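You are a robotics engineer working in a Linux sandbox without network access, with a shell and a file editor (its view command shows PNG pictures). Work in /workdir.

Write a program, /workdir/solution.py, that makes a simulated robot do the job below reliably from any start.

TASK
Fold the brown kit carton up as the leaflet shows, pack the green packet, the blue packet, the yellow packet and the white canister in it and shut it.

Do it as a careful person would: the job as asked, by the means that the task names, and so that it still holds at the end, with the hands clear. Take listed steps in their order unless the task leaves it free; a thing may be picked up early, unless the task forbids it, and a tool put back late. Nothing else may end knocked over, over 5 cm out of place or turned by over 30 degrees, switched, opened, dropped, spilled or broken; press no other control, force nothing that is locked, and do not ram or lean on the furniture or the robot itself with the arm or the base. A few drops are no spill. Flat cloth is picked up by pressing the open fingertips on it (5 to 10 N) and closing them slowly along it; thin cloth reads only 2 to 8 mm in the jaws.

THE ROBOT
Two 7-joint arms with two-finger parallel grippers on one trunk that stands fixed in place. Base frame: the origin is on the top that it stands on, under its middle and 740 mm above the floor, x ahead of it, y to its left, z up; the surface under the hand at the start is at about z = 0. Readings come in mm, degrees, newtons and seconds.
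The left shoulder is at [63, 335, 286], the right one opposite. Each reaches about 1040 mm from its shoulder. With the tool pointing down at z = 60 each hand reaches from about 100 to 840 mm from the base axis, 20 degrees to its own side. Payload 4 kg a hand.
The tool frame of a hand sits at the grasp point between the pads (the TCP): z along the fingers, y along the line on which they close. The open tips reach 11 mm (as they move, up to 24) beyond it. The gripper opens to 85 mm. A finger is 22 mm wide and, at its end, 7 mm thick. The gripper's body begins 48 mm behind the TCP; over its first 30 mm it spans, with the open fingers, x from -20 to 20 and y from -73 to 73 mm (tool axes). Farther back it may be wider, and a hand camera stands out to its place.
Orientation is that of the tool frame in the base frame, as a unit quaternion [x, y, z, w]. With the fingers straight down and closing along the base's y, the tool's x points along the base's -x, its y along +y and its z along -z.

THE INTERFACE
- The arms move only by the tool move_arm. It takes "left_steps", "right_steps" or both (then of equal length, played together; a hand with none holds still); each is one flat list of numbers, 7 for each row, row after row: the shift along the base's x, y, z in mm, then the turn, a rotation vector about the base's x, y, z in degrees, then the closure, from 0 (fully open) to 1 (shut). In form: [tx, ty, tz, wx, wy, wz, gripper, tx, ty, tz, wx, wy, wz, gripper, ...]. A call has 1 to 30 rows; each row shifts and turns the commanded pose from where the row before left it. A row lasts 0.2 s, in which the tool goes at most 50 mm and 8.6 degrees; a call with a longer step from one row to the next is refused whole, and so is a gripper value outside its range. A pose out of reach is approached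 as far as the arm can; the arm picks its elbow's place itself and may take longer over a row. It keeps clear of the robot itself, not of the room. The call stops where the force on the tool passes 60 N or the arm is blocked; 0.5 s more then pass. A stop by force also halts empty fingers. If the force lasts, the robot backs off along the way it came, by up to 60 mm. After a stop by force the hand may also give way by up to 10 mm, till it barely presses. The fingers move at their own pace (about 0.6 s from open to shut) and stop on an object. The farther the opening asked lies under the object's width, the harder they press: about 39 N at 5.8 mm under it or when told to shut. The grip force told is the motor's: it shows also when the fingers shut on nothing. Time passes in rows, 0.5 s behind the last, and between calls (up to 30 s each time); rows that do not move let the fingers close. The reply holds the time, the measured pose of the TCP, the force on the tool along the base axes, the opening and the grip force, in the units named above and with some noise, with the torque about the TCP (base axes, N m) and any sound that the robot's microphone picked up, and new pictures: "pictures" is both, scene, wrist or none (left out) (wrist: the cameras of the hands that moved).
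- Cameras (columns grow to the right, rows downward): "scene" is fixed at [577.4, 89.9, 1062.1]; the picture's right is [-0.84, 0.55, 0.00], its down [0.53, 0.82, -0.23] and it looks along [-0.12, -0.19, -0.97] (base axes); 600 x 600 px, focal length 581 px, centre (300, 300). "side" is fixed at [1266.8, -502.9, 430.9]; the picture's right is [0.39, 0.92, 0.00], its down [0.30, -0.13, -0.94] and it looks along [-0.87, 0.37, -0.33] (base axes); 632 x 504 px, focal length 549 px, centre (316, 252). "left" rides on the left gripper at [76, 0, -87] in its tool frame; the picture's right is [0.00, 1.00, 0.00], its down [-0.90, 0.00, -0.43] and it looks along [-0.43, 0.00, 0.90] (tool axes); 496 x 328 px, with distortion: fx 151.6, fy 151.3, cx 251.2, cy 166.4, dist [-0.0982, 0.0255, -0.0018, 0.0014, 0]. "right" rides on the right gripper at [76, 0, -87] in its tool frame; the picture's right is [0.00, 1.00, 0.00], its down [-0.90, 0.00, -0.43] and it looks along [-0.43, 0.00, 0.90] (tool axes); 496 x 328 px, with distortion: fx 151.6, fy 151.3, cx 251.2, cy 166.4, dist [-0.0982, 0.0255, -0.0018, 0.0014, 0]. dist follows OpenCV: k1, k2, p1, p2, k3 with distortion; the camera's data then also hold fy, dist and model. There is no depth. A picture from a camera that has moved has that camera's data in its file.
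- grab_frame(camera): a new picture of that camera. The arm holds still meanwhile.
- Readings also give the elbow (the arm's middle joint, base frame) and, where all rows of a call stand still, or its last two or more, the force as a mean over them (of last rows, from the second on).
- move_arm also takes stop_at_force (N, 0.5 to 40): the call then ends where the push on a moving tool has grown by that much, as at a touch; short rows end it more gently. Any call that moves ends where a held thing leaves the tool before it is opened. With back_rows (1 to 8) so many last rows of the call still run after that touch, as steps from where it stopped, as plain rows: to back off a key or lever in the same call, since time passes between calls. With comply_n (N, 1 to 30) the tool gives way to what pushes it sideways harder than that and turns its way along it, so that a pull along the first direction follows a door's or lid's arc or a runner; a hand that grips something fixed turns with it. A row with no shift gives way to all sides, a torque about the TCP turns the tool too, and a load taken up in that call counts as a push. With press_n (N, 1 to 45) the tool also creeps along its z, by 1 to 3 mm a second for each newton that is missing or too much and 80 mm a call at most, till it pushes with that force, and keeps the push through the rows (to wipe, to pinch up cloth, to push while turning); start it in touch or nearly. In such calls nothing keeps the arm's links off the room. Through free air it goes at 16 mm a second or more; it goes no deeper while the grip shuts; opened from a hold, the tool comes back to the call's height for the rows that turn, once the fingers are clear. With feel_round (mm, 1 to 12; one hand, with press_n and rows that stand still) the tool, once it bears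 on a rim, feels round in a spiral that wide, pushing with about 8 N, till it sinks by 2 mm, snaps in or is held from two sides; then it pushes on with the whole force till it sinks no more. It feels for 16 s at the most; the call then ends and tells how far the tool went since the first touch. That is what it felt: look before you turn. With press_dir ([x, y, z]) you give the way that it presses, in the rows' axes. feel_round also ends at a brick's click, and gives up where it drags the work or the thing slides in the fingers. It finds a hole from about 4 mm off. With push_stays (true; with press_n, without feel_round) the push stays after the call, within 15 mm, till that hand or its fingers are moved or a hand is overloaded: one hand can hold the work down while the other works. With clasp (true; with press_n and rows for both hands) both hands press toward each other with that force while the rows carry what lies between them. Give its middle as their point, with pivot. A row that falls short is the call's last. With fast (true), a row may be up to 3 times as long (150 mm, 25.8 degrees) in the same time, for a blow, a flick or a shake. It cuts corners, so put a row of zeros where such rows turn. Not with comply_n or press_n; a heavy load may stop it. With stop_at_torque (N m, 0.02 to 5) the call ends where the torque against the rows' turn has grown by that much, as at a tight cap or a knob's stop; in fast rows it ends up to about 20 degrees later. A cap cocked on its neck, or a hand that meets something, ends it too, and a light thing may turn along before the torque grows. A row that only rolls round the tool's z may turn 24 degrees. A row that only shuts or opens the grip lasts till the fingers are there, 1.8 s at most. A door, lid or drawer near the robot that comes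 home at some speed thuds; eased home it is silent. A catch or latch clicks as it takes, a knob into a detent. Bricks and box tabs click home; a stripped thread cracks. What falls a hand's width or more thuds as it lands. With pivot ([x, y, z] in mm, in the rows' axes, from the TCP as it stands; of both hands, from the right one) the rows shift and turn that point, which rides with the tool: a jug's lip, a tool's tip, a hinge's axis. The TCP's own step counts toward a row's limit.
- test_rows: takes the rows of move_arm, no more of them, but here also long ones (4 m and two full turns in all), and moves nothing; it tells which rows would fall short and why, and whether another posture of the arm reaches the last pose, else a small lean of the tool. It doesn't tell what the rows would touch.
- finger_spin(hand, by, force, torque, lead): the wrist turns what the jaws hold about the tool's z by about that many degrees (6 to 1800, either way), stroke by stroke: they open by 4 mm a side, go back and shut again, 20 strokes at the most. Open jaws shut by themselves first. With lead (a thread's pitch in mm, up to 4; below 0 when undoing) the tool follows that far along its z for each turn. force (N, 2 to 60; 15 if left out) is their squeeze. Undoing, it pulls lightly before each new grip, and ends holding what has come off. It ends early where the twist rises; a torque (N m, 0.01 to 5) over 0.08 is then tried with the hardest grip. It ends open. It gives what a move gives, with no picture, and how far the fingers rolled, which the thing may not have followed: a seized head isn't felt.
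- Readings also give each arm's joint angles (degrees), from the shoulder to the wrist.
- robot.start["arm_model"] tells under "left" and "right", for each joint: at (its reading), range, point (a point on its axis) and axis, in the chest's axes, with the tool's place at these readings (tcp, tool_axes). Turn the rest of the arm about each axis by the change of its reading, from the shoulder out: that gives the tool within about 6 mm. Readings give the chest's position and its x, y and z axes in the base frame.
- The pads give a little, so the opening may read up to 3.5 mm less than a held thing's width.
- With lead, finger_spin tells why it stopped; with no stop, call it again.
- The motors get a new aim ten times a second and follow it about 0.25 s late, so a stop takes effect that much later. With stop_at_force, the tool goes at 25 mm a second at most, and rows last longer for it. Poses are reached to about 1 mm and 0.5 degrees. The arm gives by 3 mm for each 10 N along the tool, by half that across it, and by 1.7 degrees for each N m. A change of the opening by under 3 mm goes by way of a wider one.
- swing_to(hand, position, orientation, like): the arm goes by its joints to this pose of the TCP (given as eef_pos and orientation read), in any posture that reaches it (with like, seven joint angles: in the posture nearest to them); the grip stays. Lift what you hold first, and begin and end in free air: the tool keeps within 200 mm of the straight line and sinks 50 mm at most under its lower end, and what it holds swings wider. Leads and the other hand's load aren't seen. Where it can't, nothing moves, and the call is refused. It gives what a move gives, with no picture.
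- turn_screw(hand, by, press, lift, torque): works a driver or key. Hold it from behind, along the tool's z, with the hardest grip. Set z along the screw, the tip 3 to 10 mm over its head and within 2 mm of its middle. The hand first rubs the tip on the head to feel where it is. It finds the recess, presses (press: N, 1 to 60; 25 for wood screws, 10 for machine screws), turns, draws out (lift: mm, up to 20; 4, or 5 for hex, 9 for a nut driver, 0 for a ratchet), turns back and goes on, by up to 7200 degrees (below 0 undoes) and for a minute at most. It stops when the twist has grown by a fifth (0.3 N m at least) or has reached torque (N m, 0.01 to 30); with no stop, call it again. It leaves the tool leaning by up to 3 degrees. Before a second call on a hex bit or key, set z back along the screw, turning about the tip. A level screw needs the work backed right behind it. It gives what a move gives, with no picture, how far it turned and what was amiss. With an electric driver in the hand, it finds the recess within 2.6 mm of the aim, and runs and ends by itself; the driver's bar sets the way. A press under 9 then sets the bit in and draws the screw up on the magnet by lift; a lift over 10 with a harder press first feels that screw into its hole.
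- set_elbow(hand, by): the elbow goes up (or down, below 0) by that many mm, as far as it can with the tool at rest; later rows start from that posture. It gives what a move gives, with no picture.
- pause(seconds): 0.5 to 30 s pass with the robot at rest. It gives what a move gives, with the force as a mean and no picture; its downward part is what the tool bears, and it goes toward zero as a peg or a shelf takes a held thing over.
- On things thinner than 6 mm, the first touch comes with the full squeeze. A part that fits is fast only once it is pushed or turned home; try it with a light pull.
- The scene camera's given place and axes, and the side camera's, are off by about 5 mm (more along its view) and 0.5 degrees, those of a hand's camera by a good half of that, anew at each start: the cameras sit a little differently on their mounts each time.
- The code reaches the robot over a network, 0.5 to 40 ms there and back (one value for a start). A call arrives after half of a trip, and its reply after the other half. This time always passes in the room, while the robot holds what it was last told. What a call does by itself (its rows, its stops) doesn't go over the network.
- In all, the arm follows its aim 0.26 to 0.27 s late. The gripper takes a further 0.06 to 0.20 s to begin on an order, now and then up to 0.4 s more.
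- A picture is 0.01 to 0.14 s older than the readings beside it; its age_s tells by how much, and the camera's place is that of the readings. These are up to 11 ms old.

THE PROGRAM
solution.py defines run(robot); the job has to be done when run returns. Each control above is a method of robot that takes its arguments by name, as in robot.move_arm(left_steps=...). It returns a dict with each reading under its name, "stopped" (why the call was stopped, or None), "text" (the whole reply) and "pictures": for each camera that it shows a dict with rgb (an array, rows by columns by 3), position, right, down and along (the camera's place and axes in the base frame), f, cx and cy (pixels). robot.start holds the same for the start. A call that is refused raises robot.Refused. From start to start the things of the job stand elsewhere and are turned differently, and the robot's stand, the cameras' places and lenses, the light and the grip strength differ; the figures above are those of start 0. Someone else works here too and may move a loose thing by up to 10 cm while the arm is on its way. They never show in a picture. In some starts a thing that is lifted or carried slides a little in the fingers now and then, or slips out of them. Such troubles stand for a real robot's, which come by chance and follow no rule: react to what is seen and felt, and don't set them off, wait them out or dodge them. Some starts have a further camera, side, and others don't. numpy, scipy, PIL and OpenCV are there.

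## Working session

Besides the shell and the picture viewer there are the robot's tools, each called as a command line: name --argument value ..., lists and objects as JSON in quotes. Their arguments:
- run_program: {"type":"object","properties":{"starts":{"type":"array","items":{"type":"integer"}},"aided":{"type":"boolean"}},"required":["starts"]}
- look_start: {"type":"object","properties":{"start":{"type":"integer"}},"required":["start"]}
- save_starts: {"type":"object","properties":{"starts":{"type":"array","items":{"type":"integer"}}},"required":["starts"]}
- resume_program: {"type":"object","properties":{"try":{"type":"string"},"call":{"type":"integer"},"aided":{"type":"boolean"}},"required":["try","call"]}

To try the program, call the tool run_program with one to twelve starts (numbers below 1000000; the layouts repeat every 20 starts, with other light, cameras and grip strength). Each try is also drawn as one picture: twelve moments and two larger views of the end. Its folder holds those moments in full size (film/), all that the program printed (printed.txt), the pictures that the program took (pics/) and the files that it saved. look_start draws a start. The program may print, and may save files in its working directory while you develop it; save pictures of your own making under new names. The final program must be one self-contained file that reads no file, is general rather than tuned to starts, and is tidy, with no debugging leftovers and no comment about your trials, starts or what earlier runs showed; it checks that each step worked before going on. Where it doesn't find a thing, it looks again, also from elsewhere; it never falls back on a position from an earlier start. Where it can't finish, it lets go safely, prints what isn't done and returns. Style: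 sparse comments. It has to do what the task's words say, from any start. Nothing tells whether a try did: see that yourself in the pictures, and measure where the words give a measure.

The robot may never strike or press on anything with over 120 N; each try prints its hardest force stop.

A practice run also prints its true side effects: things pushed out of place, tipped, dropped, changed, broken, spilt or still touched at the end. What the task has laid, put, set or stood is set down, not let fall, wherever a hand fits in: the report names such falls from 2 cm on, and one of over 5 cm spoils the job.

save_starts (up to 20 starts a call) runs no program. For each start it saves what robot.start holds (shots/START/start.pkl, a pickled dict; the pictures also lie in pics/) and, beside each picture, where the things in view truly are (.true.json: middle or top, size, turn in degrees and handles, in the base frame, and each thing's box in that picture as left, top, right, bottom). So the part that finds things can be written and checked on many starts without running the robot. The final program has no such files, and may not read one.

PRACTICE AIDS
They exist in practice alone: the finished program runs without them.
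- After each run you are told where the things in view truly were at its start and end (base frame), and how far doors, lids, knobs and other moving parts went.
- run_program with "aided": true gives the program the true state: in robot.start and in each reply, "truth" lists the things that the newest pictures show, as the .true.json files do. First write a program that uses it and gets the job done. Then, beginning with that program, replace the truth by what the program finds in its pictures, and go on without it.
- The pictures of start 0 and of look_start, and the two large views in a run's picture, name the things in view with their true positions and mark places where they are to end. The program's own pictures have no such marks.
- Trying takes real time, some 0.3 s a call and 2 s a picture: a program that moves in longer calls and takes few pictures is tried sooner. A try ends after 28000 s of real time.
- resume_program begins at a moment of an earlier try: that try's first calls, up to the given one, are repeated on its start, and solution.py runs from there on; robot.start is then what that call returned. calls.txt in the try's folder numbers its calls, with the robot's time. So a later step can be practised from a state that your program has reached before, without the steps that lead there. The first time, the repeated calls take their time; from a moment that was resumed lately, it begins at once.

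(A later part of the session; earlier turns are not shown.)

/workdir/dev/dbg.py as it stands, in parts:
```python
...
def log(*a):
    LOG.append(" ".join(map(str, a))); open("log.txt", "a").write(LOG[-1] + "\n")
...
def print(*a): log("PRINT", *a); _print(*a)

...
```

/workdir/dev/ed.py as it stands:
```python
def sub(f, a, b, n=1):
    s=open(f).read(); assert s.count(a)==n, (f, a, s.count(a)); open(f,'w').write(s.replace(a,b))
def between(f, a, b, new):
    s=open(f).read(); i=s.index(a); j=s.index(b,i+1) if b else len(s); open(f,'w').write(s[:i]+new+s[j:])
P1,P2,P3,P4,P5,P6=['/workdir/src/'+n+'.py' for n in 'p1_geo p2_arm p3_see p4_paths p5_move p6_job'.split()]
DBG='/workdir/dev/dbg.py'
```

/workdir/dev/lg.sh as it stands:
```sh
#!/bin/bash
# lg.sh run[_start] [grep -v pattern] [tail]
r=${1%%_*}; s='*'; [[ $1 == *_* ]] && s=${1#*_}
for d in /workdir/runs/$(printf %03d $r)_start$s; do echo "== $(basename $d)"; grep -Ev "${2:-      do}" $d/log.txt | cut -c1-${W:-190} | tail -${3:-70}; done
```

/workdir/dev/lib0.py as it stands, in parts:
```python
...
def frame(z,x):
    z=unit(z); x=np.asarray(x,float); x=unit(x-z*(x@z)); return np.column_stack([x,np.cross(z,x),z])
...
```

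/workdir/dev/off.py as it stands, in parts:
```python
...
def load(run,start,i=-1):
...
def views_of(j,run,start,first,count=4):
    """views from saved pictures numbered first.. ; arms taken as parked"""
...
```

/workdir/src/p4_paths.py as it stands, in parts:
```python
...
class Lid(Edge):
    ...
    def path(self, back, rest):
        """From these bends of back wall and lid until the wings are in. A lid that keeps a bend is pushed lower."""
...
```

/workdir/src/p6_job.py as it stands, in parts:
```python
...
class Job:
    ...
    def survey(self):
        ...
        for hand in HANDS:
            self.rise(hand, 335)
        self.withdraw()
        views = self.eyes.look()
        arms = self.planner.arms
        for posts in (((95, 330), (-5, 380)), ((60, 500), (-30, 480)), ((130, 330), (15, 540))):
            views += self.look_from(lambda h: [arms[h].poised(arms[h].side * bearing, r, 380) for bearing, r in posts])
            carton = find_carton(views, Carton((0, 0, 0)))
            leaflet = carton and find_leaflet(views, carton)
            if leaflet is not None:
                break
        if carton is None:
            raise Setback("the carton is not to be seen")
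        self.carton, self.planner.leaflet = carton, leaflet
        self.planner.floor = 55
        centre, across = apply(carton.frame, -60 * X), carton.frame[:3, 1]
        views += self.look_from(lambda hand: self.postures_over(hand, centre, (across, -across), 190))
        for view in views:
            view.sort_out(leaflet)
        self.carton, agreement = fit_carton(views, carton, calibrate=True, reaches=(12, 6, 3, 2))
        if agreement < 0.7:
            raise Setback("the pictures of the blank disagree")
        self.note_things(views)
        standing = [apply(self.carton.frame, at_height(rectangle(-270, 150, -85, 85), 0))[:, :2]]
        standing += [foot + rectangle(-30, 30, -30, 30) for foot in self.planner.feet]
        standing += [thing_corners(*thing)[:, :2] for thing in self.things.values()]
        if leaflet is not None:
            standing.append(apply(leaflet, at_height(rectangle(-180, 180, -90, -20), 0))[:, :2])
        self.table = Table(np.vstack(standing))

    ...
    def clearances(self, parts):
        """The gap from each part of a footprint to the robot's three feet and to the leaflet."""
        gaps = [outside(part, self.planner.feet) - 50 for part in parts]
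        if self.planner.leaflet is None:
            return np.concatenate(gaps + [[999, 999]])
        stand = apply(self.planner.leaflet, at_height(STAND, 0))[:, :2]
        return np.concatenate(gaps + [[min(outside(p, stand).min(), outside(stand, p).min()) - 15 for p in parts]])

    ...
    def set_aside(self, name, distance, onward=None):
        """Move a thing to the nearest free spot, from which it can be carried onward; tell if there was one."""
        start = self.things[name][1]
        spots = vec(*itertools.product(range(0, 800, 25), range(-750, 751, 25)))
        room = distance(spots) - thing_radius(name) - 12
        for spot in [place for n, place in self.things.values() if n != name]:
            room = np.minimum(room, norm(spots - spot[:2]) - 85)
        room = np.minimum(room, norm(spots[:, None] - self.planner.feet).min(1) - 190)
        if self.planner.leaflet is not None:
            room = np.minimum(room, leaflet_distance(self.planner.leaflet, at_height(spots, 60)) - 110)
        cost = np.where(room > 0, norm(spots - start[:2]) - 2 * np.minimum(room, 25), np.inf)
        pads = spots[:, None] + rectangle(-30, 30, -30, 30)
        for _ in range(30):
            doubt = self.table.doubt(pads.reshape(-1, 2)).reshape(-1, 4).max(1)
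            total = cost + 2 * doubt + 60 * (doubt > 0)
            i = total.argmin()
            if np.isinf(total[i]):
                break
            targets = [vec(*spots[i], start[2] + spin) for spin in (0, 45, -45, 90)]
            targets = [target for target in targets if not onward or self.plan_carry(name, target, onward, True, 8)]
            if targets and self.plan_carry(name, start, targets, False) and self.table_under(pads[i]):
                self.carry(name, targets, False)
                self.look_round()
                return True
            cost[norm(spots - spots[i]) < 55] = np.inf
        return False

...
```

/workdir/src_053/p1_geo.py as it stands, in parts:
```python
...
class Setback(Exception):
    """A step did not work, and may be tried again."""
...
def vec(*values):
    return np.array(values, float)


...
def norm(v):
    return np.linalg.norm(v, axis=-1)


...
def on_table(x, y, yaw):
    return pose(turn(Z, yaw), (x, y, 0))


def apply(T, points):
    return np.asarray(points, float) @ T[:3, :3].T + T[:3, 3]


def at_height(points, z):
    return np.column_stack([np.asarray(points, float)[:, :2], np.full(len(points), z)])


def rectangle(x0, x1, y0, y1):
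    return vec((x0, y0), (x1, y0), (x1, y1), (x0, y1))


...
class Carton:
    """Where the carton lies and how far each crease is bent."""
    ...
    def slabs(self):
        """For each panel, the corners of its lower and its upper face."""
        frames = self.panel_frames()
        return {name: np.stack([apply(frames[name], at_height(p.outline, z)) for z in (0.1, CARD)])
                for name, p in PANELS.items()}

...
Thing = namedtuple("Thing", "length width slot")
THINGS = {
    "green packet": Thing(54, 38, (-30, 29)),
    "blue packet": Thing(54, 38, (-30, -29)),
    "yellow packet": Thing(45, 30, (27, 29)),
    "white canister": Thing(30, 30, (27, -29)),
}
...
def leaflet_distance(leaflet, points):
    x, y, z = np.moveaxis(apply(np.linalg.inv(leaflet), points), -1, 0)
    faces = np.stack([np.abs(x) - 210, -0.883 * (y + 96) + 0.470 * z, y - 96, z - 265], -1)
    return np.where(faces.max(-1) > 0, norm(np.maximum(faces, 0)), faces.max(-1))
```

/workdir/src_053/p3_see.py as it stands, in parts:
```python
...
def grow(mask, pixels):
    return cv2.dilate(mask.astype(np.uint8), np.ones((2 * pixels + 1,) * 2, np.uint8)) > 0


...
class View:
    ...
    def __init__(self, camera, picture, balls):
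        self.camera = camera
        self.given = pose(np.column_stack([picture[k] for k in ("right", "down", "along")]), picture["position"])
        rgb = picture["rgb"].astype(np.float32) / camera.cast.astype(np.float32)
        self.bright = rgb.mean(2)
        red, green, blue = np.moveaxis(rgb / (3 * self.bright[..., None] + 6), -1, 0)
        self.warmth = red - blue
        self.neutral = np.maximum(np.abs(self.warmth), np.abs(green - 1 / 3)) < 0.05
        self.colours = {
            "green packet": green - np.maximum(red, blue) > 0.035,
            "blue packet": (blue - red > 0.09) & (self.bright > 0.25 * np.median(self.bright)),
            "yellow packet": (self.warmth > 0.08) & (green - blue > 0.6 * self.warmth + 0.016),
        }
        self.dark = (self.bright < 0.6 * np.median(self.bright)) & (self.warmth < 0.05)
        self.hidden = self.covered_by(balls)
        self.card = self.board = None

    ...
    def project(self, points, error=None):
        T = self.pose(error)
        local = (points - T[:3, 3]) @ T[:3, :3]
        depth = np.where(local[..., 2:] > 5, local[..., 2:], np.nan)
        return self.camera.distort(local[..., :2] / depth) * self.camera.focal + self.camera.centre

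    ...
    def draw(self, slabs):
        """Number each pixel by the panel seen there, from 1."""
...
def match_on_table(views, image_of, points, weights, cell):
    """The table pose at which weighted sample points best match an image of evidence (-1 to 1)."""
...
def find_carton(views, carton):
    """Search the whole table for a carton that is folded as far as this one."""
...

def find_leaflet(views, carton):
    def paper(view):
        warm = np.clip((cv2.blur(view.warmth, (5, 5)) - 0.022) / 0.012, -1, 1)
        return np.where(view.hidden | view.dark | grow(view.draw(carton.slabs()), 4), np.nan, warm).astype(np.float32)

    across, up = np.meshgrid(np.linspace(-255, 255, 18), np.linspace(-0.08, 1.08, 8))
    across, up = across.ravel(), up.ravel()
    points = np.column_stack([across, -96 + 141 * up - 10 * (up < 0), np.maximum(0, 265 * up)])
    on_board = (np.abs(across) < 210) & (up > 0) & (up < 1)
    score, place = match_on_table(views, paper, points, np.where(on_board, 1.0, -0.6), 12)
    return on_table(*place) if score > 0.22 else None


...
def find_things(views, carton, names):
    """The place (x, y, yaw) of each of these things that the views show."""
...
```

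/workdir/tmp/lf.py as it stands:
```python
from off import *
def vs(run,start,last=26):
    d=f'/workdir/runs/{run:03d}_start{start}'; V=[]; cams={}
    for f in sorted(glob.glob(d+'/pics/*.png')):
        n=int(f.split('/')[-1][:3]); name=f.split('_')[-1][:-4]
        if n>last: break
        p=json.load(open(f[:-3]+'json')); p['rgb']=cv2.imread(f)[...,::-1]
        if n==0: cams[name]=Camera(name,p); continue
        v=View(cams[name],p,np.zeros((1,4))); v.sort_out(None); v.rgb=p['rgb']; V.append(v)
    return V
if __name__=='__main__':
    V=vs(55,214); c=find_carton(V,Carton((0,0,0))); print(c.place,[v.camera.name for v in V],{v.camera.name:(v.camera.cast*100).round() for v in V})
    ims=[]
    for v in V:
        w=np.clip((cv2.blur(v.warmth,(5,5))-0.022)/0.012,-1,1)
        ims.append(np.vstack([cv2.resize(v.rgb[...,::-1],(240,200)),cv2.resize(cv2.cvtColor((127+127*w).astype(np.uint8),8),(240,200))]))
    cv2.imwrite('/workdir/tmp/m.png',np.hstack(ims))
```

View /workdir/tmp/m.png

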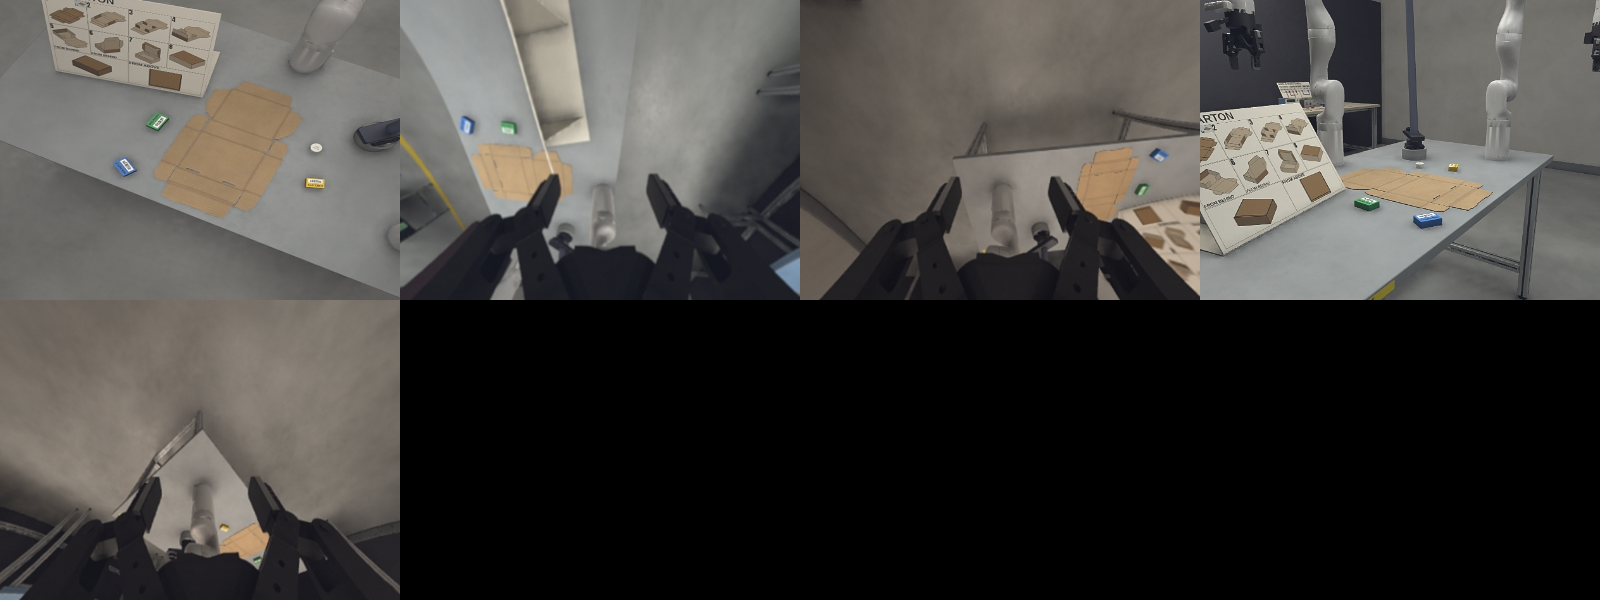

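```bash
cd /workdir; echo $PYTHONPATH; sed -i '1i import sys; sys.path.insert(0,"/workdir/dev")' tmp/lf.py; python3 tmp/lf.py
```

```text
[400. -50.  45.] ['scene', 'right', 'left', 'side', 'left', 'left', 'right', 'right'] {'scene': array([102., 101.,  98.]), 'right': array([104., 101.,  95.]), 'left': array([106., 100.,  94.]), 'side': array([101., 101.,  98.])}
```

View /workdir/tmp/m.png

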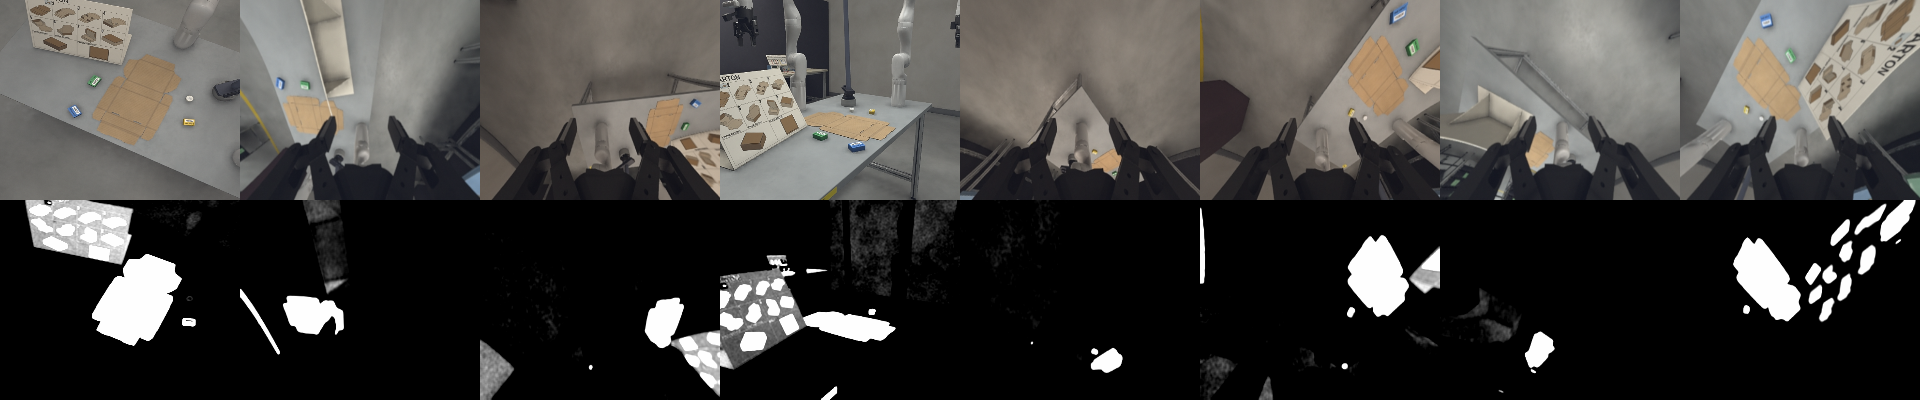

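```bash
cd /workdir; cat > tmp/lf2.py <<'E'
import sys; sys.path.insert(0,"/workdir/dev"); sys.path.insert(0,"/workdir/tmp")
from lf import *
import re
D={}
for d in sorted(glob.glob('/workdir/runs/*_start*')):
    run,start=map(int,re.findall(r'\d+',d.split('/')[-1]))
    if run>=30 and os.path.exists(d+'/log.txt') and ' survey ' in open(d+'/log.txt').read(): D[start]=run
print(D)
S={}
for start,run in D.items():
    V=vs(run,start); c=find_carton(V,Carton((0,0,0)))
    T=[t for f in glob.glob(f'/workdir/shots/{start%20}/pics/*.true.json') for t in (lambda x: x if isinstance(x,list) else x.get('things',x))(json.load(open(f))) if t['name']=='carton leaflet']
    S[start]=(run,c.place,T[0]['centre'],T[0]['yaw']) if T else None
    print(start,S[start])
pickle.dump(S,open('/workdir/tmp/lf.pkl','wb'))
E
timeout 550 python3 tmp/lf2.py
```

```text
{18: 51, 10: 51, 17: 51, 3: 51, 4: 47, 0: 51, 1: 51, 11: 49, 5: 49, 101: 53, 102: 53, 103: 53, 104: 53, 106: 53, 107: 53, 110: 53, 117: 53, 202: 55, 204: 55, 205: 55, 208: 55, 209: 55, 211: 55, 212: 55, 213: 55, 214: 55, 215: 55, 216: 55, 219: 55}
18 None
10 (51, array([250., -10., 175.]), [488.0, 373.0, 133.0], -80.0)
17 None
3 (51, array([ 250., -330.,  330.]), [-7.0, -706.0, 133.0], 93.0)
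4 None
0 (51, array([360., -80.,  30.]), [444.0, -523.0, 133.0], 140.0)
1 (51, array([340., -10.,  60.]), [424.0, -530.0, 133.0], 145.0)
11 (49, array([230.,  10., 180.]), [437.0, 409.0, 133.0], -81.0)
5 (49, array([380., -30.,  35.]), [493.0, -473.0, 133.0], 145.0)
101 (53, array([340., -10.,  60.]), [424.0, -530.0, 133.0], 145.0)
102 (53, array([310., -90.,  60.]), [411.0, -635.0, 133.0], 141.0)
103 (53, array([ 260., -340.,  330.]), [-7.0, -706.0, 133.0], 93.0)
104 None
106 (53, array([300.,  20.,  20.]), [406.0, -489.0, 133.0], 140.0)
107 None
110 (53, array([260., -20., 175.]), [488.0, 373.0, 133.0], -80.0)
117 None
202 (55, array([300., -90.,  60.]), [411.0, -635.0, 133.0], 141.0)
204 None
205 (55, array([390., -40.,  35.]), [493.0, -473.0, 133.0], 145.0)
208 (55, array([350., -90.,  65.]), [478.0, -550.0, 133.0], 151.0)
209 None
211 (55, array([230.,  10., 185.]), [437.0, 409.0, 133.0], -81.0)
212 None
213 (55, array([250., -60.,  50.]), [294.0, -560.0, 133.0], 147.0)
214 (55, array([400., -50.,  45.]), [500.0, -474.0, 133.0], 147.0)
215 (55, array([240., -60.,  25.]), [317.0, -525.0, 133.0], 135.0)
216 (55, array([300., -80.,  10.]), [377.0, -514.0, 133.0], 146.0)
219 (55, array([240.,  40.,  10.]), [363.0, -499.0, 133.0], 147.0)
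```

```bash
cd /workdir; cat > tmp/lf3.py <<'E'
import sys; sys.path.insert(0,"/workdir/dev"); sys.path.insert(0,"/workdir/tmp")
from lf import *
import re
from multiprocessing import Pool
D={18: 51, 10: 51, 17: 51, 3: 51, 4: 47, 0: 51, 1: 51, 11: 49, 5: 49, 101: 53, 102: 53, 103: 53, 104: 53, 106: 53, 107: 53, 110: 53, 117: 53, 202: 55, 204: 55, 205: 55, 208: 55, 209: 55, 211: 55, 212: 55, 213: 55, 214: 55, 215: 55, 216: 55, 219: 55}
def find2(views,carton,mode):
    def paper(view):
        w=cv2.blur(view.warmth,(5,5))
        if mode==0: warm=np.clip((w-0.022)/0.012,-1,1)
        elif mode==1: warm=np.clip((w-0.015)/0.02,-1,1)
        elif mode==2:
            near=cv2.dilate(w,np.ones((9,9),np.uint8)); warm=np.clip((w-0.012)/0.02,-1,1)
        return np.where(view.hidden | view.dark | grow(view.draw(carton.slabs()), 4), np.nan, warm).astype(np.float32)
    across, up = np.meshgrid(np.linspace(-255, 255, 18), np.linspace(-0.08, 1.08, 8))
    across, up = across.ravel(), up.ravel()
    points = np.column_stack([across, -96 + 141 * up - 10 * (up < 0), np.maximum(0, 265 * up)])
    on = (np.abs(across) < 210) & (up > 0) & (up < 1)
    return match_on_table(views, paper, points, np.where(on, 1.0, -0.6 if mode==0 else -on.sum()/(~on).sum()*(1 if mode==1 else 0.75)), 12)
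def one(start):
    run=D[start]; V=vs(run,start); c=find_carton(V,Carton((0,0,0)))
    m=re.search(r'leaflet \(array\(.*\), \[(.*)\]\)',open(f'/workdir/runs/{run:03d}_start{start}/log.txt').read())
    t=vec(*eval(m.group(1)))[:2] if m else vec(500,-474)
    out=[start,t]
    for mode in (0,1,2):
      for VV in (V,[v for v in V if v.camera.name!='side']):
        s,p=find2(VV,c,mode); out.append('%.2f/%3.0f/%3.0f'%(s,norm(p[:2]-t),p[2]))
      out.append('|')
    print(*out,flush=True)
cv2.setNumThreads(1)
with Pool(2) as P: P.map(one,list(D),1)
E
time OMP_NUM_THREADS=1 timeout 570 python3 tmp/lf3.py
```

```text
18 [ 439. -549.] 0.68/ 11/150 0.68/ 16/150 | 0.59/ 11/150 0.56/ 11/150 | 0.61/ 11/150 0.58/ 11/150 |
10 [488. 373.] 0.69/ 15/282 0.72/ 15/282 | 0.55/  3/282 0.56/  3/282 | 0.57/  3/282 0.57/  3/282 |
17 [ -26. -689.] 0.50/  4/102 0.47/  4/102 | 0.48/  4/102 0.45/  4/102 | 0.49/  4/102 0.46/  4/102 |
3 [  -7. -706.] 0.47/  9/ 90 0.41/ 13/ 90 | 0.50/  9/ 90 0.43/ 10/ 90 | 0.52/  9/ 90 0.44/ 10/ 90 |
4 [ -34. -657.] 0.45/  6/102 0.42/  6/102 | 0.41/  6/102 0.38/  6/102 | 0.43/  6/102 0.39/  6/102 |
0 [ 444. -523.] 0.66/  4/144 0.69/  4/144 | 0.53/  8/138 0.52/  8/138 | 0.55/  8/138 0.54/  8/138 |
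1 [ 424. -530.] 0.67/ 10/144 0.68/ 10/144 | 0.56/ 10/144 0.55/ 10/144 | 0.58/ 10/144 0.57/ 10/144 |
11 [437. 409.] 0.59/  4/282 0.59/  4/282 | 0.48/  4/282 0.46/  4/282 | 0.49/  4/282 0.48/  4/282 |
5 [ 493. -473.] 0.64/  6/144 0.62/  6/144 | 0.54/  6/144 0.53/  6/144 | 0.56/  6/144 0.54/  6/144 |
101 [ 424. -530.] 0.70/  7/144 0.66/  7/144 | 0.60/  7/144 0.56/  7/144 | 0.61/  7/144 0.57/  7/144 |
102 [ 411. -635.] 0.65/  8/144 0.66/  8/144 | 0.57/  8/144 0.56/  8/144 | 0.58/  8/144 0.57/  8/144 |
103 [  -7. -706.] 0.65/  4/ 90 0.58/  4/ 96 | 0.56/  4/ 90 0.54/  4/ 96 | 0.58/  4/ 90 0.55/  4/ 96 |
104 [ -34. -657.] 0.47/  6/102 0.41/ 14/102 | 0.44/  6/102 0.39/ 14/102 | 0.47/  6/102 0.40/ 14/102 |
106 [ 406. -489.] 0.63/ 11/138 0.64/ 11/138 | 0.55/  2/138 0.54/  2/138 | 0.57/  2/138 0.56/  2/138 |
107 [ 393. -473.] 0.66/ 15/144 0.67/ 15/144 | 0.55/  3/144 0.54/  3/144 | 0.57/  3/144 0.55/  3/144 |
110 [488. 373.] 0.68/ 15/282 0.66/ 15/282 | 0.52/ 15/282 0.51/ 15/282 | 0.54/ 15/282 0.53/ 15/282 |
117 [ -26. -689.] 0.54/  9/102 0.51/  9/102 | 0.52/  9/102 0.47/  9/102 | 0.53/  9/102 0.47/  9/102 |
202 [ 411. -635.] 0.59/  8/144 0.60/  8/144 | 0.55/  8/144 0.55/  8/144 | 0.56/  8/144 0.56/  8/144 |
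204 [ -34. -657.] 0.38/  6/102 0.34/  6/102 | 0.40/ 14/102 0.36/  6/102 | 0.41/  6/102 0.37/  6/102 |
205 [ 493. -473.] 0.57/ 16/144 0.59/ 16/144 | 0.53/  6/144 0.52/  6/144 | 0.55/  6/144 0.54/  6/144 |
208 [ 478. -550.] 0.67/  3/150 0.67/ 10/150 | 0.54/  3/150 0.51/  3/150 | 0.57/  3/150 0.54/  3/150 |
209 [  72. -752.] 0.59/ 16/102 0.55/ 16/102 | 0.56/  4/102 0.53/  4/102 | 0.57/  4/102 0.54/  4/102 |
211 [437. 409.] 0.51/ 17/282 0.52/ 17/282 | 0.49/  4/282 0.49/ 17/282 | 0.52/  4/282 0.51/ 17/282 |
212 [ 450. -583.] 0.66/ 16/144 0.67/ 16/144 | 0.58/ 10/150 0.54/ 10/150 | 0.59/ 10/150 0.55/ 10/150 |
213 [ 294. -560.] 0.54/ 12/144 0.59/ 12/144 | 0.48/ 12/144 0.49/ 10/144 | 0.51/ 12/144 0.52/ 10/144 |
214 [ 500. -474.] 0.19/ 12/150 0.15/ 12/150 | 0.38/ 12/150 0.36/ 12/150 | 0.39/ 12/150 0.37/ 12/150 |
215 [ 317. -525.] 0.65/  9/138 0.66/  9/138 | 0.56/  9/132 0.55/  9/138 | 0.57/  9/132 0.57/ 16/138 |
216 [ 377. -514.] 0.61/ 10/144 0.61/ 13/144 | 0.55/ 10/144 0.54/ 10/144 | 0.56/ 10/144 0.55/ 10/144 |
219 [ 363. -499.] 0.64/  7/144 0.66/  7/144 | 0.55/  7/144 0.55/  7/144 | 0.57/  7/144 0.56/  7/144 |
real	0m46.125s
user	1m27.105s
sys	0m0.697s
```

```bash
cd /workdir; python3 - <<'E'
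import sys; sys.path.insert(0,'dev')
from ed import *
sub(P3,"(cv2.blur(view.warmth, (5, 5)) - 0.022) / 0.012","(cv2.blur(view.warmth, (5, 5)) - 0.012) / 0.02")
sub(P3,'''np.where(on_board, 1.0, -0.6), 12)
    return on_table(*place) if score > 0.22 else None''','''np.where(on_board, 1.0, -1.05), 12)
    return score, on_table(*place)''')
sub(P3,"def find_leaflet(views, carton):\n",'def find_leaflet(views, carton):\n    """The best match for the leaflet\'s cream board, as its score and its frame."""\n')
sub(P6,'''            leaflet = carton and find_leaflet(views, carton)
            if leaflet is not None:
                break
        if carton is None:
            raise Setback("the carton is not to be seen")
''','''            score, leaflet = find_leaflet(views, carton) if carton else (0, None)
            if score > 0.3:
                break
        if score < 0.15:
            raise Setback("the carton or its leaflet is not to be seen")
''')
sub(P6,'''        if leaflet is not None:
            standing.append(apply(leaflet, at_height(rectangle(-180, 180, -90, -20), 0))[:, :2])
''','''        standing.append(apply(leaflet, at_height(rectangle(-180, 180, -90, -20), 0))[:, :2])
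''')
sub(P6,'''        if self.planner.leaflet is None:
            return np.concatenate(gaps + [[999, 999]])
''','')
sub(P6,'''        if self.planner.leaflet is not None:
            room = np.minimum(room, leaflet_distance(self.planner.leaflet, at_height(spots, 60)) - 110)
''','''        room = np.minimum(room, leaflet_distance(self.planner.leaflet, at_height(spots, 60)) - 110)
''')
E
cat > tmp/yl.py <<'E'
import sys; sys.path.insert(0,"/workdir/dev")
from off import *
rows=[]
for start,first in ((209,575),(213,585)):
    j=load(55,start); V=views_of(j,55,start,first,40)[:6]; ims=[]
    for v in V:
        c=v.project(apply(j.carton.frame,vec(27,29,10))); s=5; M=np.array([[s,0,150-s*c[0]],[0,s,150-s*c[1]]])
        a=cv2.warpAffine(v.rgb[...,::-1].copy(),M,(300,300),flags=cv2.INTER_CUBIC); a=cv2.convertScaleAbs(a,alpha=1.4)
        ground = cv2.medianBlur(np.clip(v.bright, 0, 255).astype(np.uint8), 61)
        white = (v.bright > 1.2 * np.maximum(ground, np.median(v.bright))) & (v.warmth < 0.09)
        m=np.zeros(v.bright.shape+(3,),np.uint8); m[v.colours['yellow packet']]=(0,255,255); m[white]=255
        ims.append(np.vstack([a,cv2.warpAffine(m,M,(300,300),flags=cv2.INTER_NEAREST)]))
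        print(start,v.camera.name,v.given[:3,3],(v.camera.cast*100).round())
    rows.append(np.hstack(ims))
cv2.imwrite('/workdir/tmp/m.png',np.vstack(rows))
E
python3 tmp/yl.py
```

```text
209 right [407.1 -32.8 221.2] [103. 100.  98.]
209 scene [ 839.8 -477.3 1381. ] [101. 101.  99.]
209 scene [ 839.8 -477.3 1381. ] [101. 101.  99.]
209 right [ 369.9 -592.3  461.6] [103. 100.  98.]
209 left [370.3 591.4 462.1] [ 98. 101. 101.]
209 side [1080.  -906.6  539.9] [101. 101.  98.]
213 scene [ 796.6   -6.9 1378. ] [108.  98.  94.]
213 right [ 370.5 -592.   462. ] [100. 100. 100.]
213 left [371.1 590.1 462.1] [106.  99.  95.]
213 side [1215.9 -324.6  417.7] [106.  99.  95.]
213 scene [ 796.6   -6.9 1378. ] [108.  98.  94.]
213 right [ 370.4 -591.7  462. ] [100. 100. 100.]
```

View /workdir/tmp/m.png

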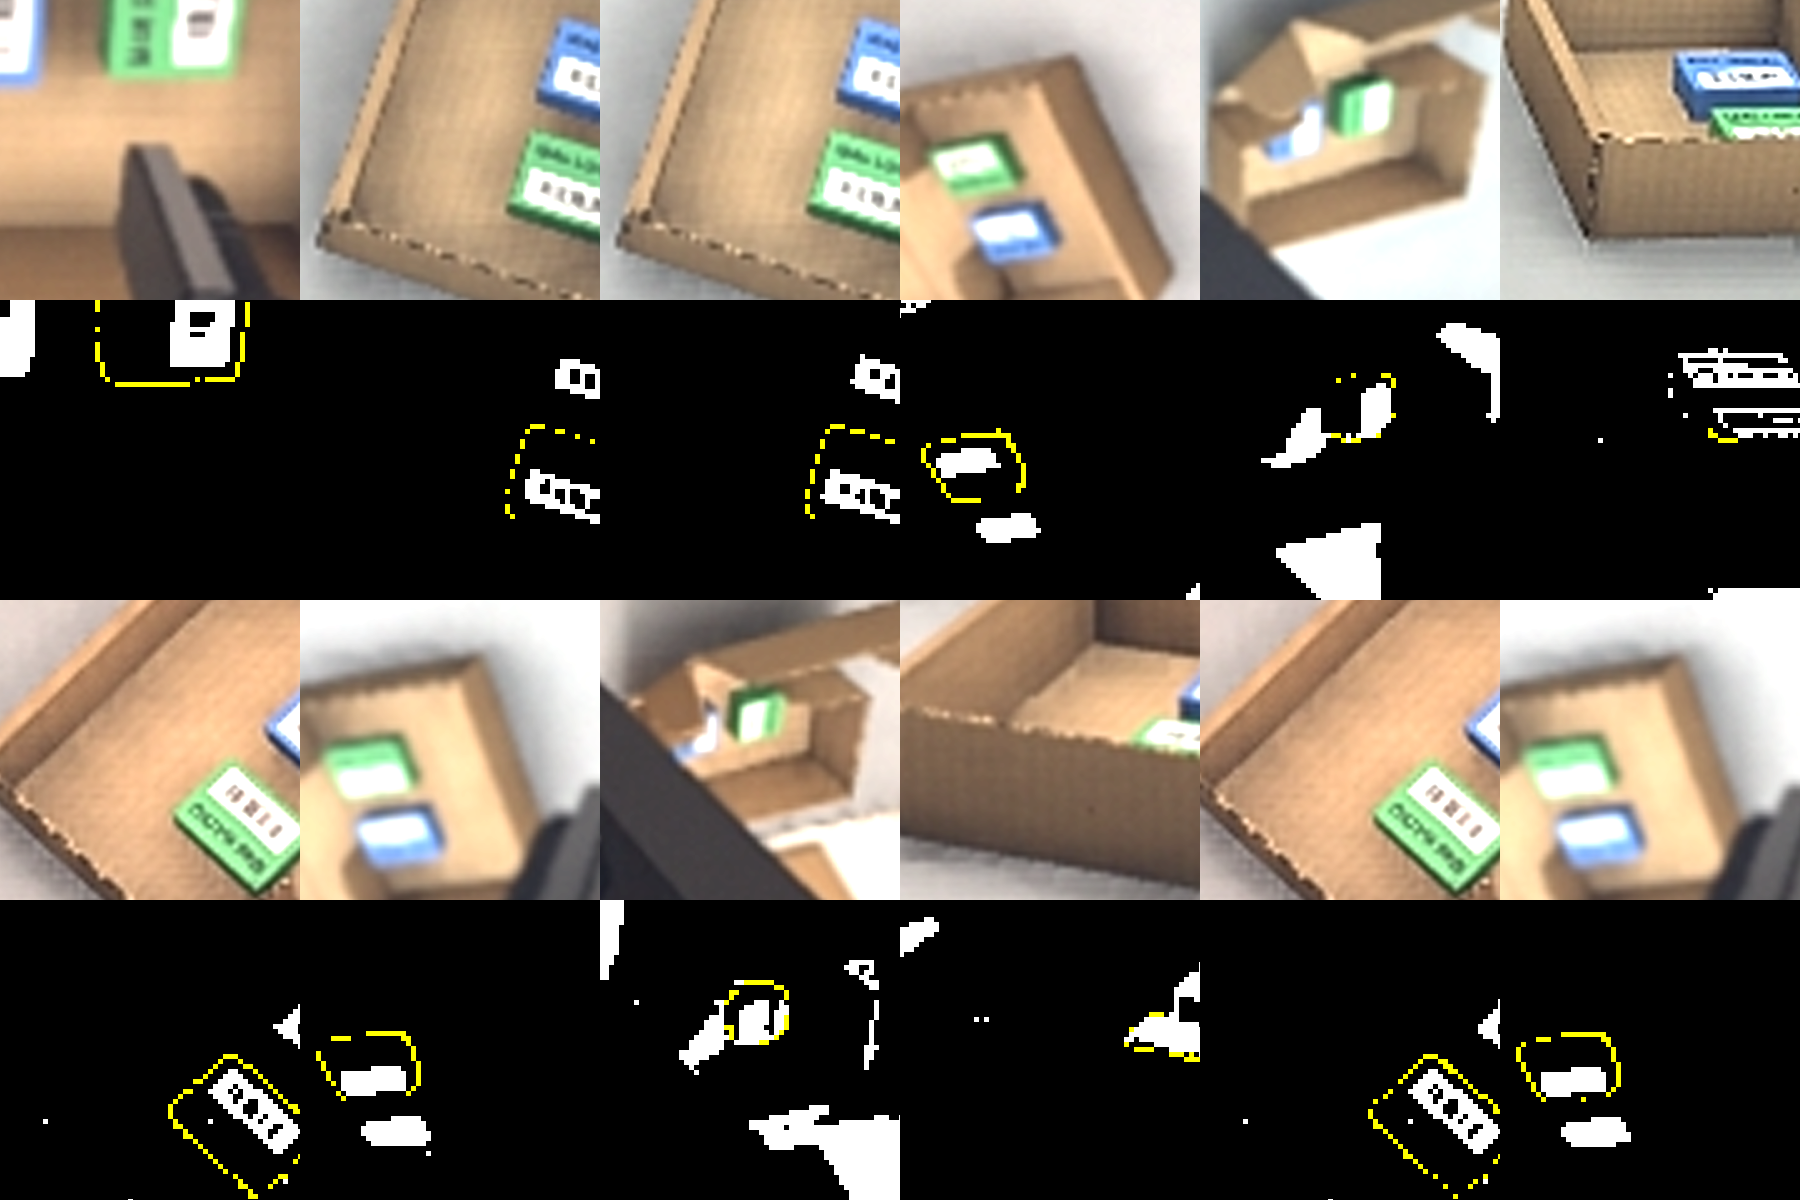

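```bash
cd /workdir; for s in 209 213; do ls runs/055_start$s/pics/*.png | tail -32 | xargs -n1 basename | tr '\n' ' '; echo; done; python3 - <<'E'
s=open('/workdir/tmp/yl.py').read()
s=s.replace("V=views_of(j,55,start,first,40)[:6]","V=views_of(j,55,start,first,400)[-32:]; V=[v for v in V if v.camera.name!='side' and norm(v.given[:2,3]-j.carton.place[:2])<200 or v.camera.name=='scene']; V=V[-12:]; V=[v for i,v in enumerate(V) if v.camera.name!='scene'][-5:]+[v for v in V if v.camera.name=='scene'][-1:]; V=(V*6)[:6]")
open('/workdir/tmp/yl.py','w').write(s)
E
python3 tmp/yl.py
```

```text
560_scene.png 561_right.png 562_left.png 563_side.png 566_scene.png 567_right.png 568_left.png 569_side.png 578_right.png 579_scene.png 581_scene.png 582_right.png 583_left.png 584_side.png 588_scene.png 589_right.png 590_left.png 591_side.png 600_right.png 601_scene.png 605_left.png 609_right.png 613_left.png 617_right.png 621_left.png 626_right.png 630_left.png 635_right.png 639_left.png 643_right.png 648_left.png 653_right.png 
570_right.png 571_scene.png 573_scene.png 574_right.png 575_left.png 576_side.png 580_scene.png 581_right.png 582_left.png 583_side.png 594_scene.png 595_right.png 596_left.png 597_side.png 600_scene.png 601_right.png 602_left.png 603_side.png 612_left.png 613_scene.png 618_left.png 622_right.png 626_left.png 630_right.png 634_left.png 639_right.png 643_left.png 648_right.png 652_left.png 656_right.png 662_left.png 666_right.png 
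209 right [ 437.4 -177.3  385.7] [103. 100.  98.]
209 left [ 424.3 -140.2  387. ] [ 98. 101. 101.]
209 right [ 424.7 -141.8  387. ] [103. 100.  98.]
209 left [ 519.2 -128.1  386.4] [ 98. 101. 101.]
209 left [ 287.1 -235.   386.8] [ 98. 101. 101.]
209 scene [ 839.8 -477.3 1381. ] [101. 101.  99.]
213 left [ 313.  -261.2  387.1] [106.  99.  95.]
213 right [ 363.2 -261.7  386.6] [100. 100. 100.]
213 left [ 353.3 -224.   387.4] [106.  99.  95.]
213 right [ 353.6 -224.4  386.3] [100. 100. 100.]
213 left [ 313.7 -266.2  386.9] [106.  99.  95.]
213 scene [ 796.6   -6.9 1378. ] [108.  98.  94.]
```

View /workdir/tmp/m.png

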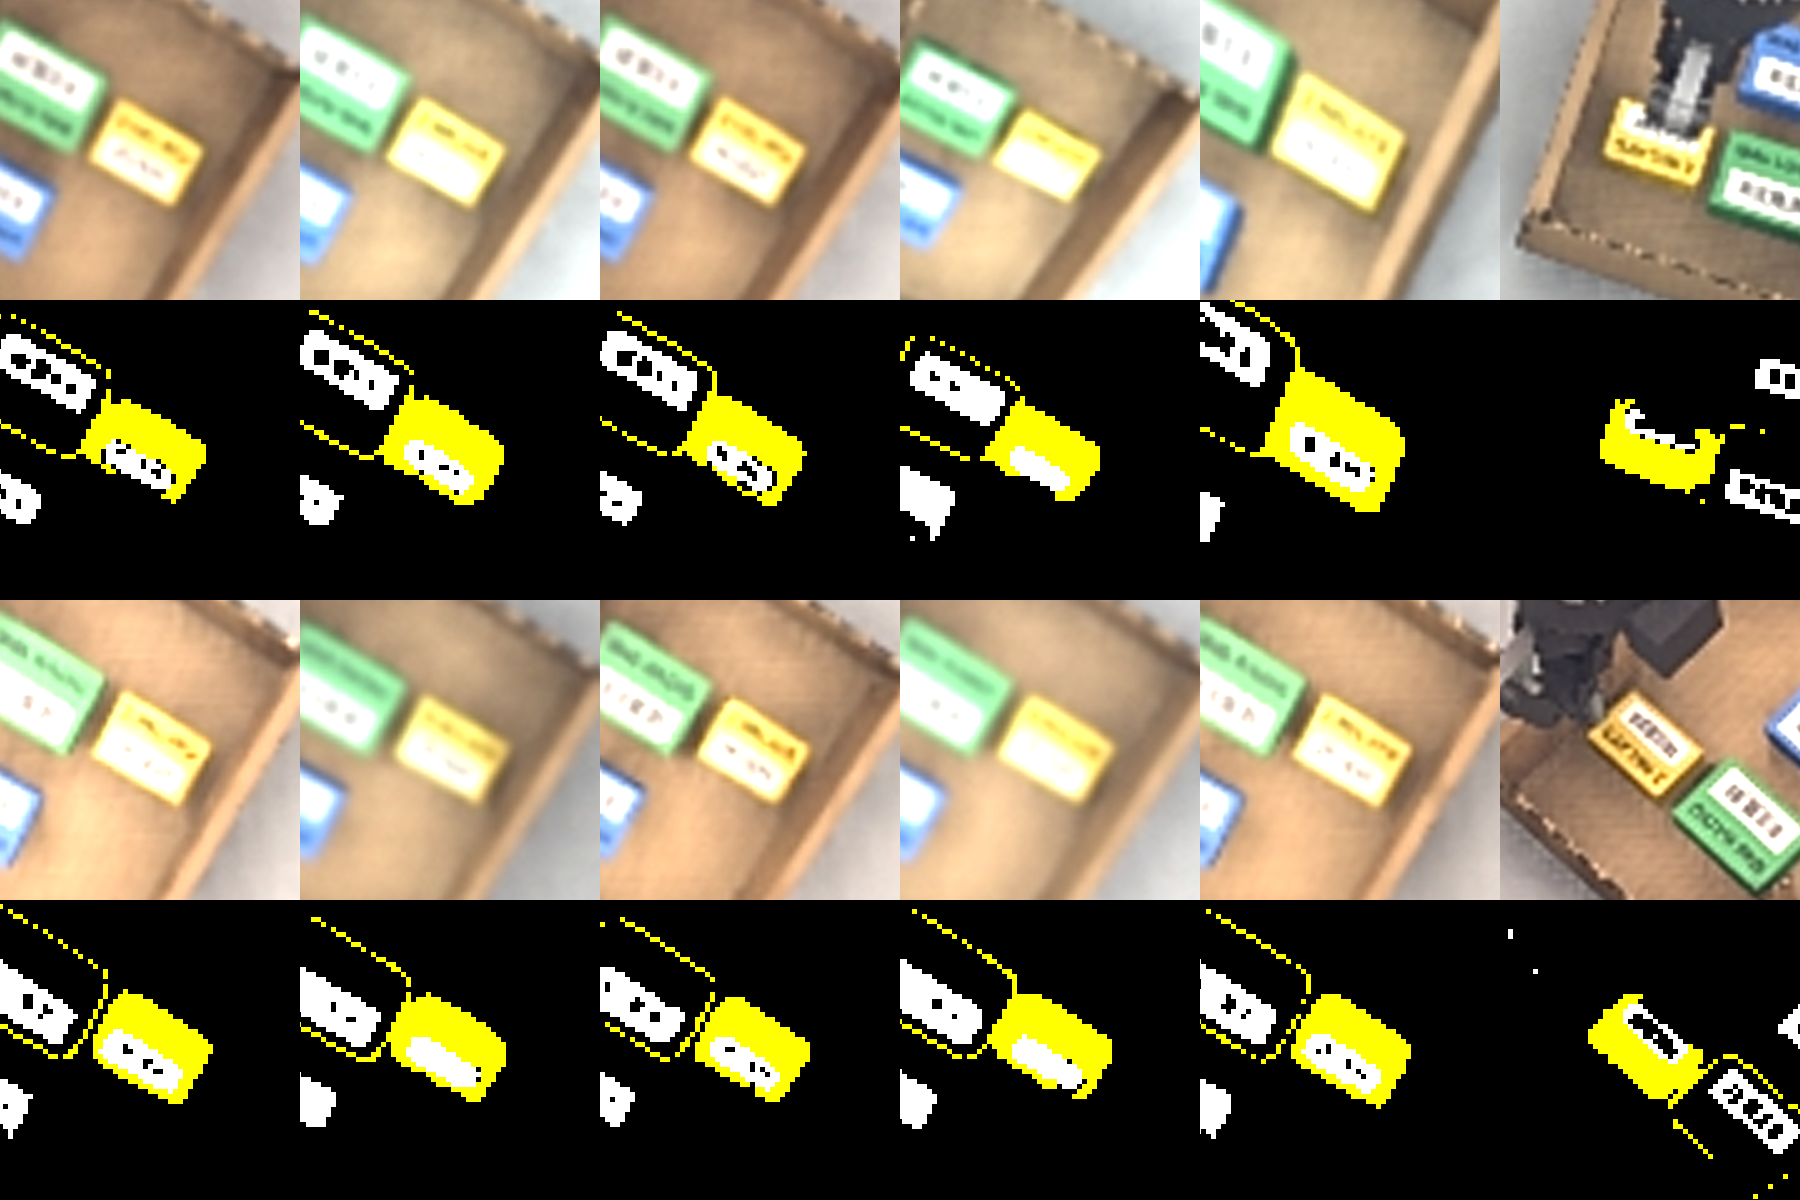

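```bash
cd /workdir; python3 - <<'E'
import sys; sys.path.insert(0,'dev')
from ed import *
sub(P3,'''        self.colours = {
            "green packet": green - np.maximum(red, blue) > 0.035,
''','''        greenish = green - np.maximum(red, blue) > 0.035
        self.colours = {
            "green packet": greenish,
''')
sub(P3,'(green - blue > 0.6 * self.warmth + 0.016),','(green - blue > 0.6 * self.warmth + 0.016) & ~grow(greenish, 2),')
sub(P1,'Thing(45, 30, (27, 29))','Thing(45, 30, (29, 29))')
E
cat > tmp/yl2.py <<'E'
import sys; sys.path.insert(0,"/workdir/dev")
from off import *
for start,first in ((209,600),(213,612)):
    j=load(55,start); V=views_of(j,55,start,first,400)
    for v in V:
        r=find_things([v],j.carton,list(THINGS))
        print(start,v.camera.name,{n[0]:apply(np.linalg.inv(j.carton.frame),vec(*p[:2],0))[:2].round() for n,p in r.items()})
E
python3 tmp/yl2.py; W=200 dev/lg.sh 55_215 XXX 400 | grep -B8 -A8 "did not get"
```

```text
209 right {'g': array([-32.,  29.]), 'b': array([-30., -31.]), 'y': array([27., 28.])}
209 scene {'g': array([-32.,  27.]), 'b': array([-30., -31.]), 'y': array([26., 26.]), 'w': array([-221., -302.])}
209 left {'g': array([-33.,  28.]), 'b': array([-31., -31.]), 'y': array([26., 27.]), 'w': array([-220., -302.])}
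209 right {'g': array([-32.,  28.]), 'b': array([-30., -30.]), 'y': array([26., 28.]), 'w': array([-220., -302.])}
209 left {'g': array([-33.,  28.]), 'b': array([-31., -30.]), 'y': array([26., 27.]), 'w': array([-220., -302.])}
209 right {'g': array([-32.,  29.]), 'b': array([-30., -30.]), 'y': array([27., 28.]), 'w': array([-220., -301.])}
209 left {'g': array([-32.,  27.]), 'b': array([-30., -31.]), 'y': array([28., 26.]), 'w': array([-221., -301.])}
209 right {'g': array([-32.,  24.]), 'b': array([-30., -34.])}
209 left {'w': array([-221., -303.])}
209 right {'w': array([-220., -302.])}
209 left {'g': array([-25.,  27.]), 'b': array([-23., -30.]), 'y': array([39., 28.]), 'w': array([-221., -301.])}
209 right {'g': array([-24.,  28.]), 'b': array([-24., -30.]), 'y': array([39., 28.])}
209 left {'g': array([-36.,  29.]), 'b': array([-33., -30.]), 'y': array([23., 28.]), 'w': array([-221., -302.])}
209 right {'g': array([-37.,  29.]), 'b': array([-34., -31.]), 'y': array([19., 27.]), 'w': array([-220., -301.])}
213 left {'g': array([-35.,  26.]), 'y': array([26., 29.]), 'w': array([-170., -402.])}
213 scene {'g': array([-30.,  26.]), 'b': array([-32., -33.]), 'y': array([31., 29.]), 'w': array([-171., -403.])}
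213 left {'g': array([-33.,  27.]), 'b': array([-35., -33.]), 'y': array([27., 30.]), 'w': array([-171., -403.])}
213 right {'g': array([-33.,  28.]), 'b': array([-35., -33.]), 'y': array([26., 30.]), 'w': array([-171., -403.])}
213 left {'g': array([-32.,  27.]), 'b': array([-34., -32.]), 'y': array([28., 30.]), 'w': array([-173., -400.])}
213 right {'g': array([-32.,  28.]), 'b': array([-34., -32.]), 'y': array([28., 31.]), 'w': array([-171., -402.])}
213 left {'g': array([-30.,  26.]), 'b': array([-33., -34.]), 'y': array([33., 28.])}
213 right {'g': array([-33.,  20.]), 'b': array([-31., -41.])}
213 left {'w': array([-171., -403.])}
213 right {'w': array([-172., -403.])}
213 left {'g': array([-26.,  27.]), 'b': array([-27., -32.]), 'y': array([40., 30.])}
213 right {'g': array([-26.,  27.]), 'b': array([-27., -31.]), 'y': array([38., 31.])}
213 left {'g': array([-32.,  27.]), 'b': array([-34., -34.]), 'y': array([28., 29.]), 'w': array([-170., -404.])}
213 right {'g': array([-37.,  28.]), 'b': array([-39., -33.]), 'y': array([19., 30.])}
    things g:1/-3 b:1/-0 y:2/-2 w:2/0
  ! 383 move_arm ["stopped in row 2 (right hand): the force on the tool changed by as much as was asked; the commanded pose now lies on the row's line, as far along as the tool got"]
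  probe [ 555. -355.] True
  ! 388 move_arm ["stopped in row 2 (right hand): the force on the tool changed by as much as was asked; the commanded pose now lies on the row's line, as far along as the tool got"]
  probe [ 555. -295.] True
  carry blue packet [ 401.3 -349.2   -8. ] [ 525. -325.   -8.]
  396 776s look a0.96 [405. -62.  24.] err [ 0.8 -0.9 -0.1]
    things g:0/1 b:0/0 y:2/-2 w:2/0
PRINT Setback: the jaws did not get the blue packet alone
  station [ 305. -180. -135.] {'ba': 24, 'w+': 26, 'w-': 22, 'li': 20, 'fl': 26, 'pa': 29}
  ! 405 move_arm ["stopped in row 2 (right hand): the force on the tool changed by as much as was asked; the commanded pose now lies on the row's line, as far along as the tool got"]
  probe [527.7 -70.4] True
  415 816s look a0.94 [406. -60.  24.] err [ 1.9 -0.   0.2]
      do 416 l [67.7 -0.7 27.8] F [ 1. -1.  1.] w40.2 q3 -23>-21 q6 50
  427 840s look a0.97 [ 308. -181. -134.] err [-1.2  1.9 -0.2]
    things g:1/-3 b:2/0 y:2/-6 w:2/0
  432 852s look a0.94 [ 306. -181. -135.] err [-0.   0.4 -0.5]
```

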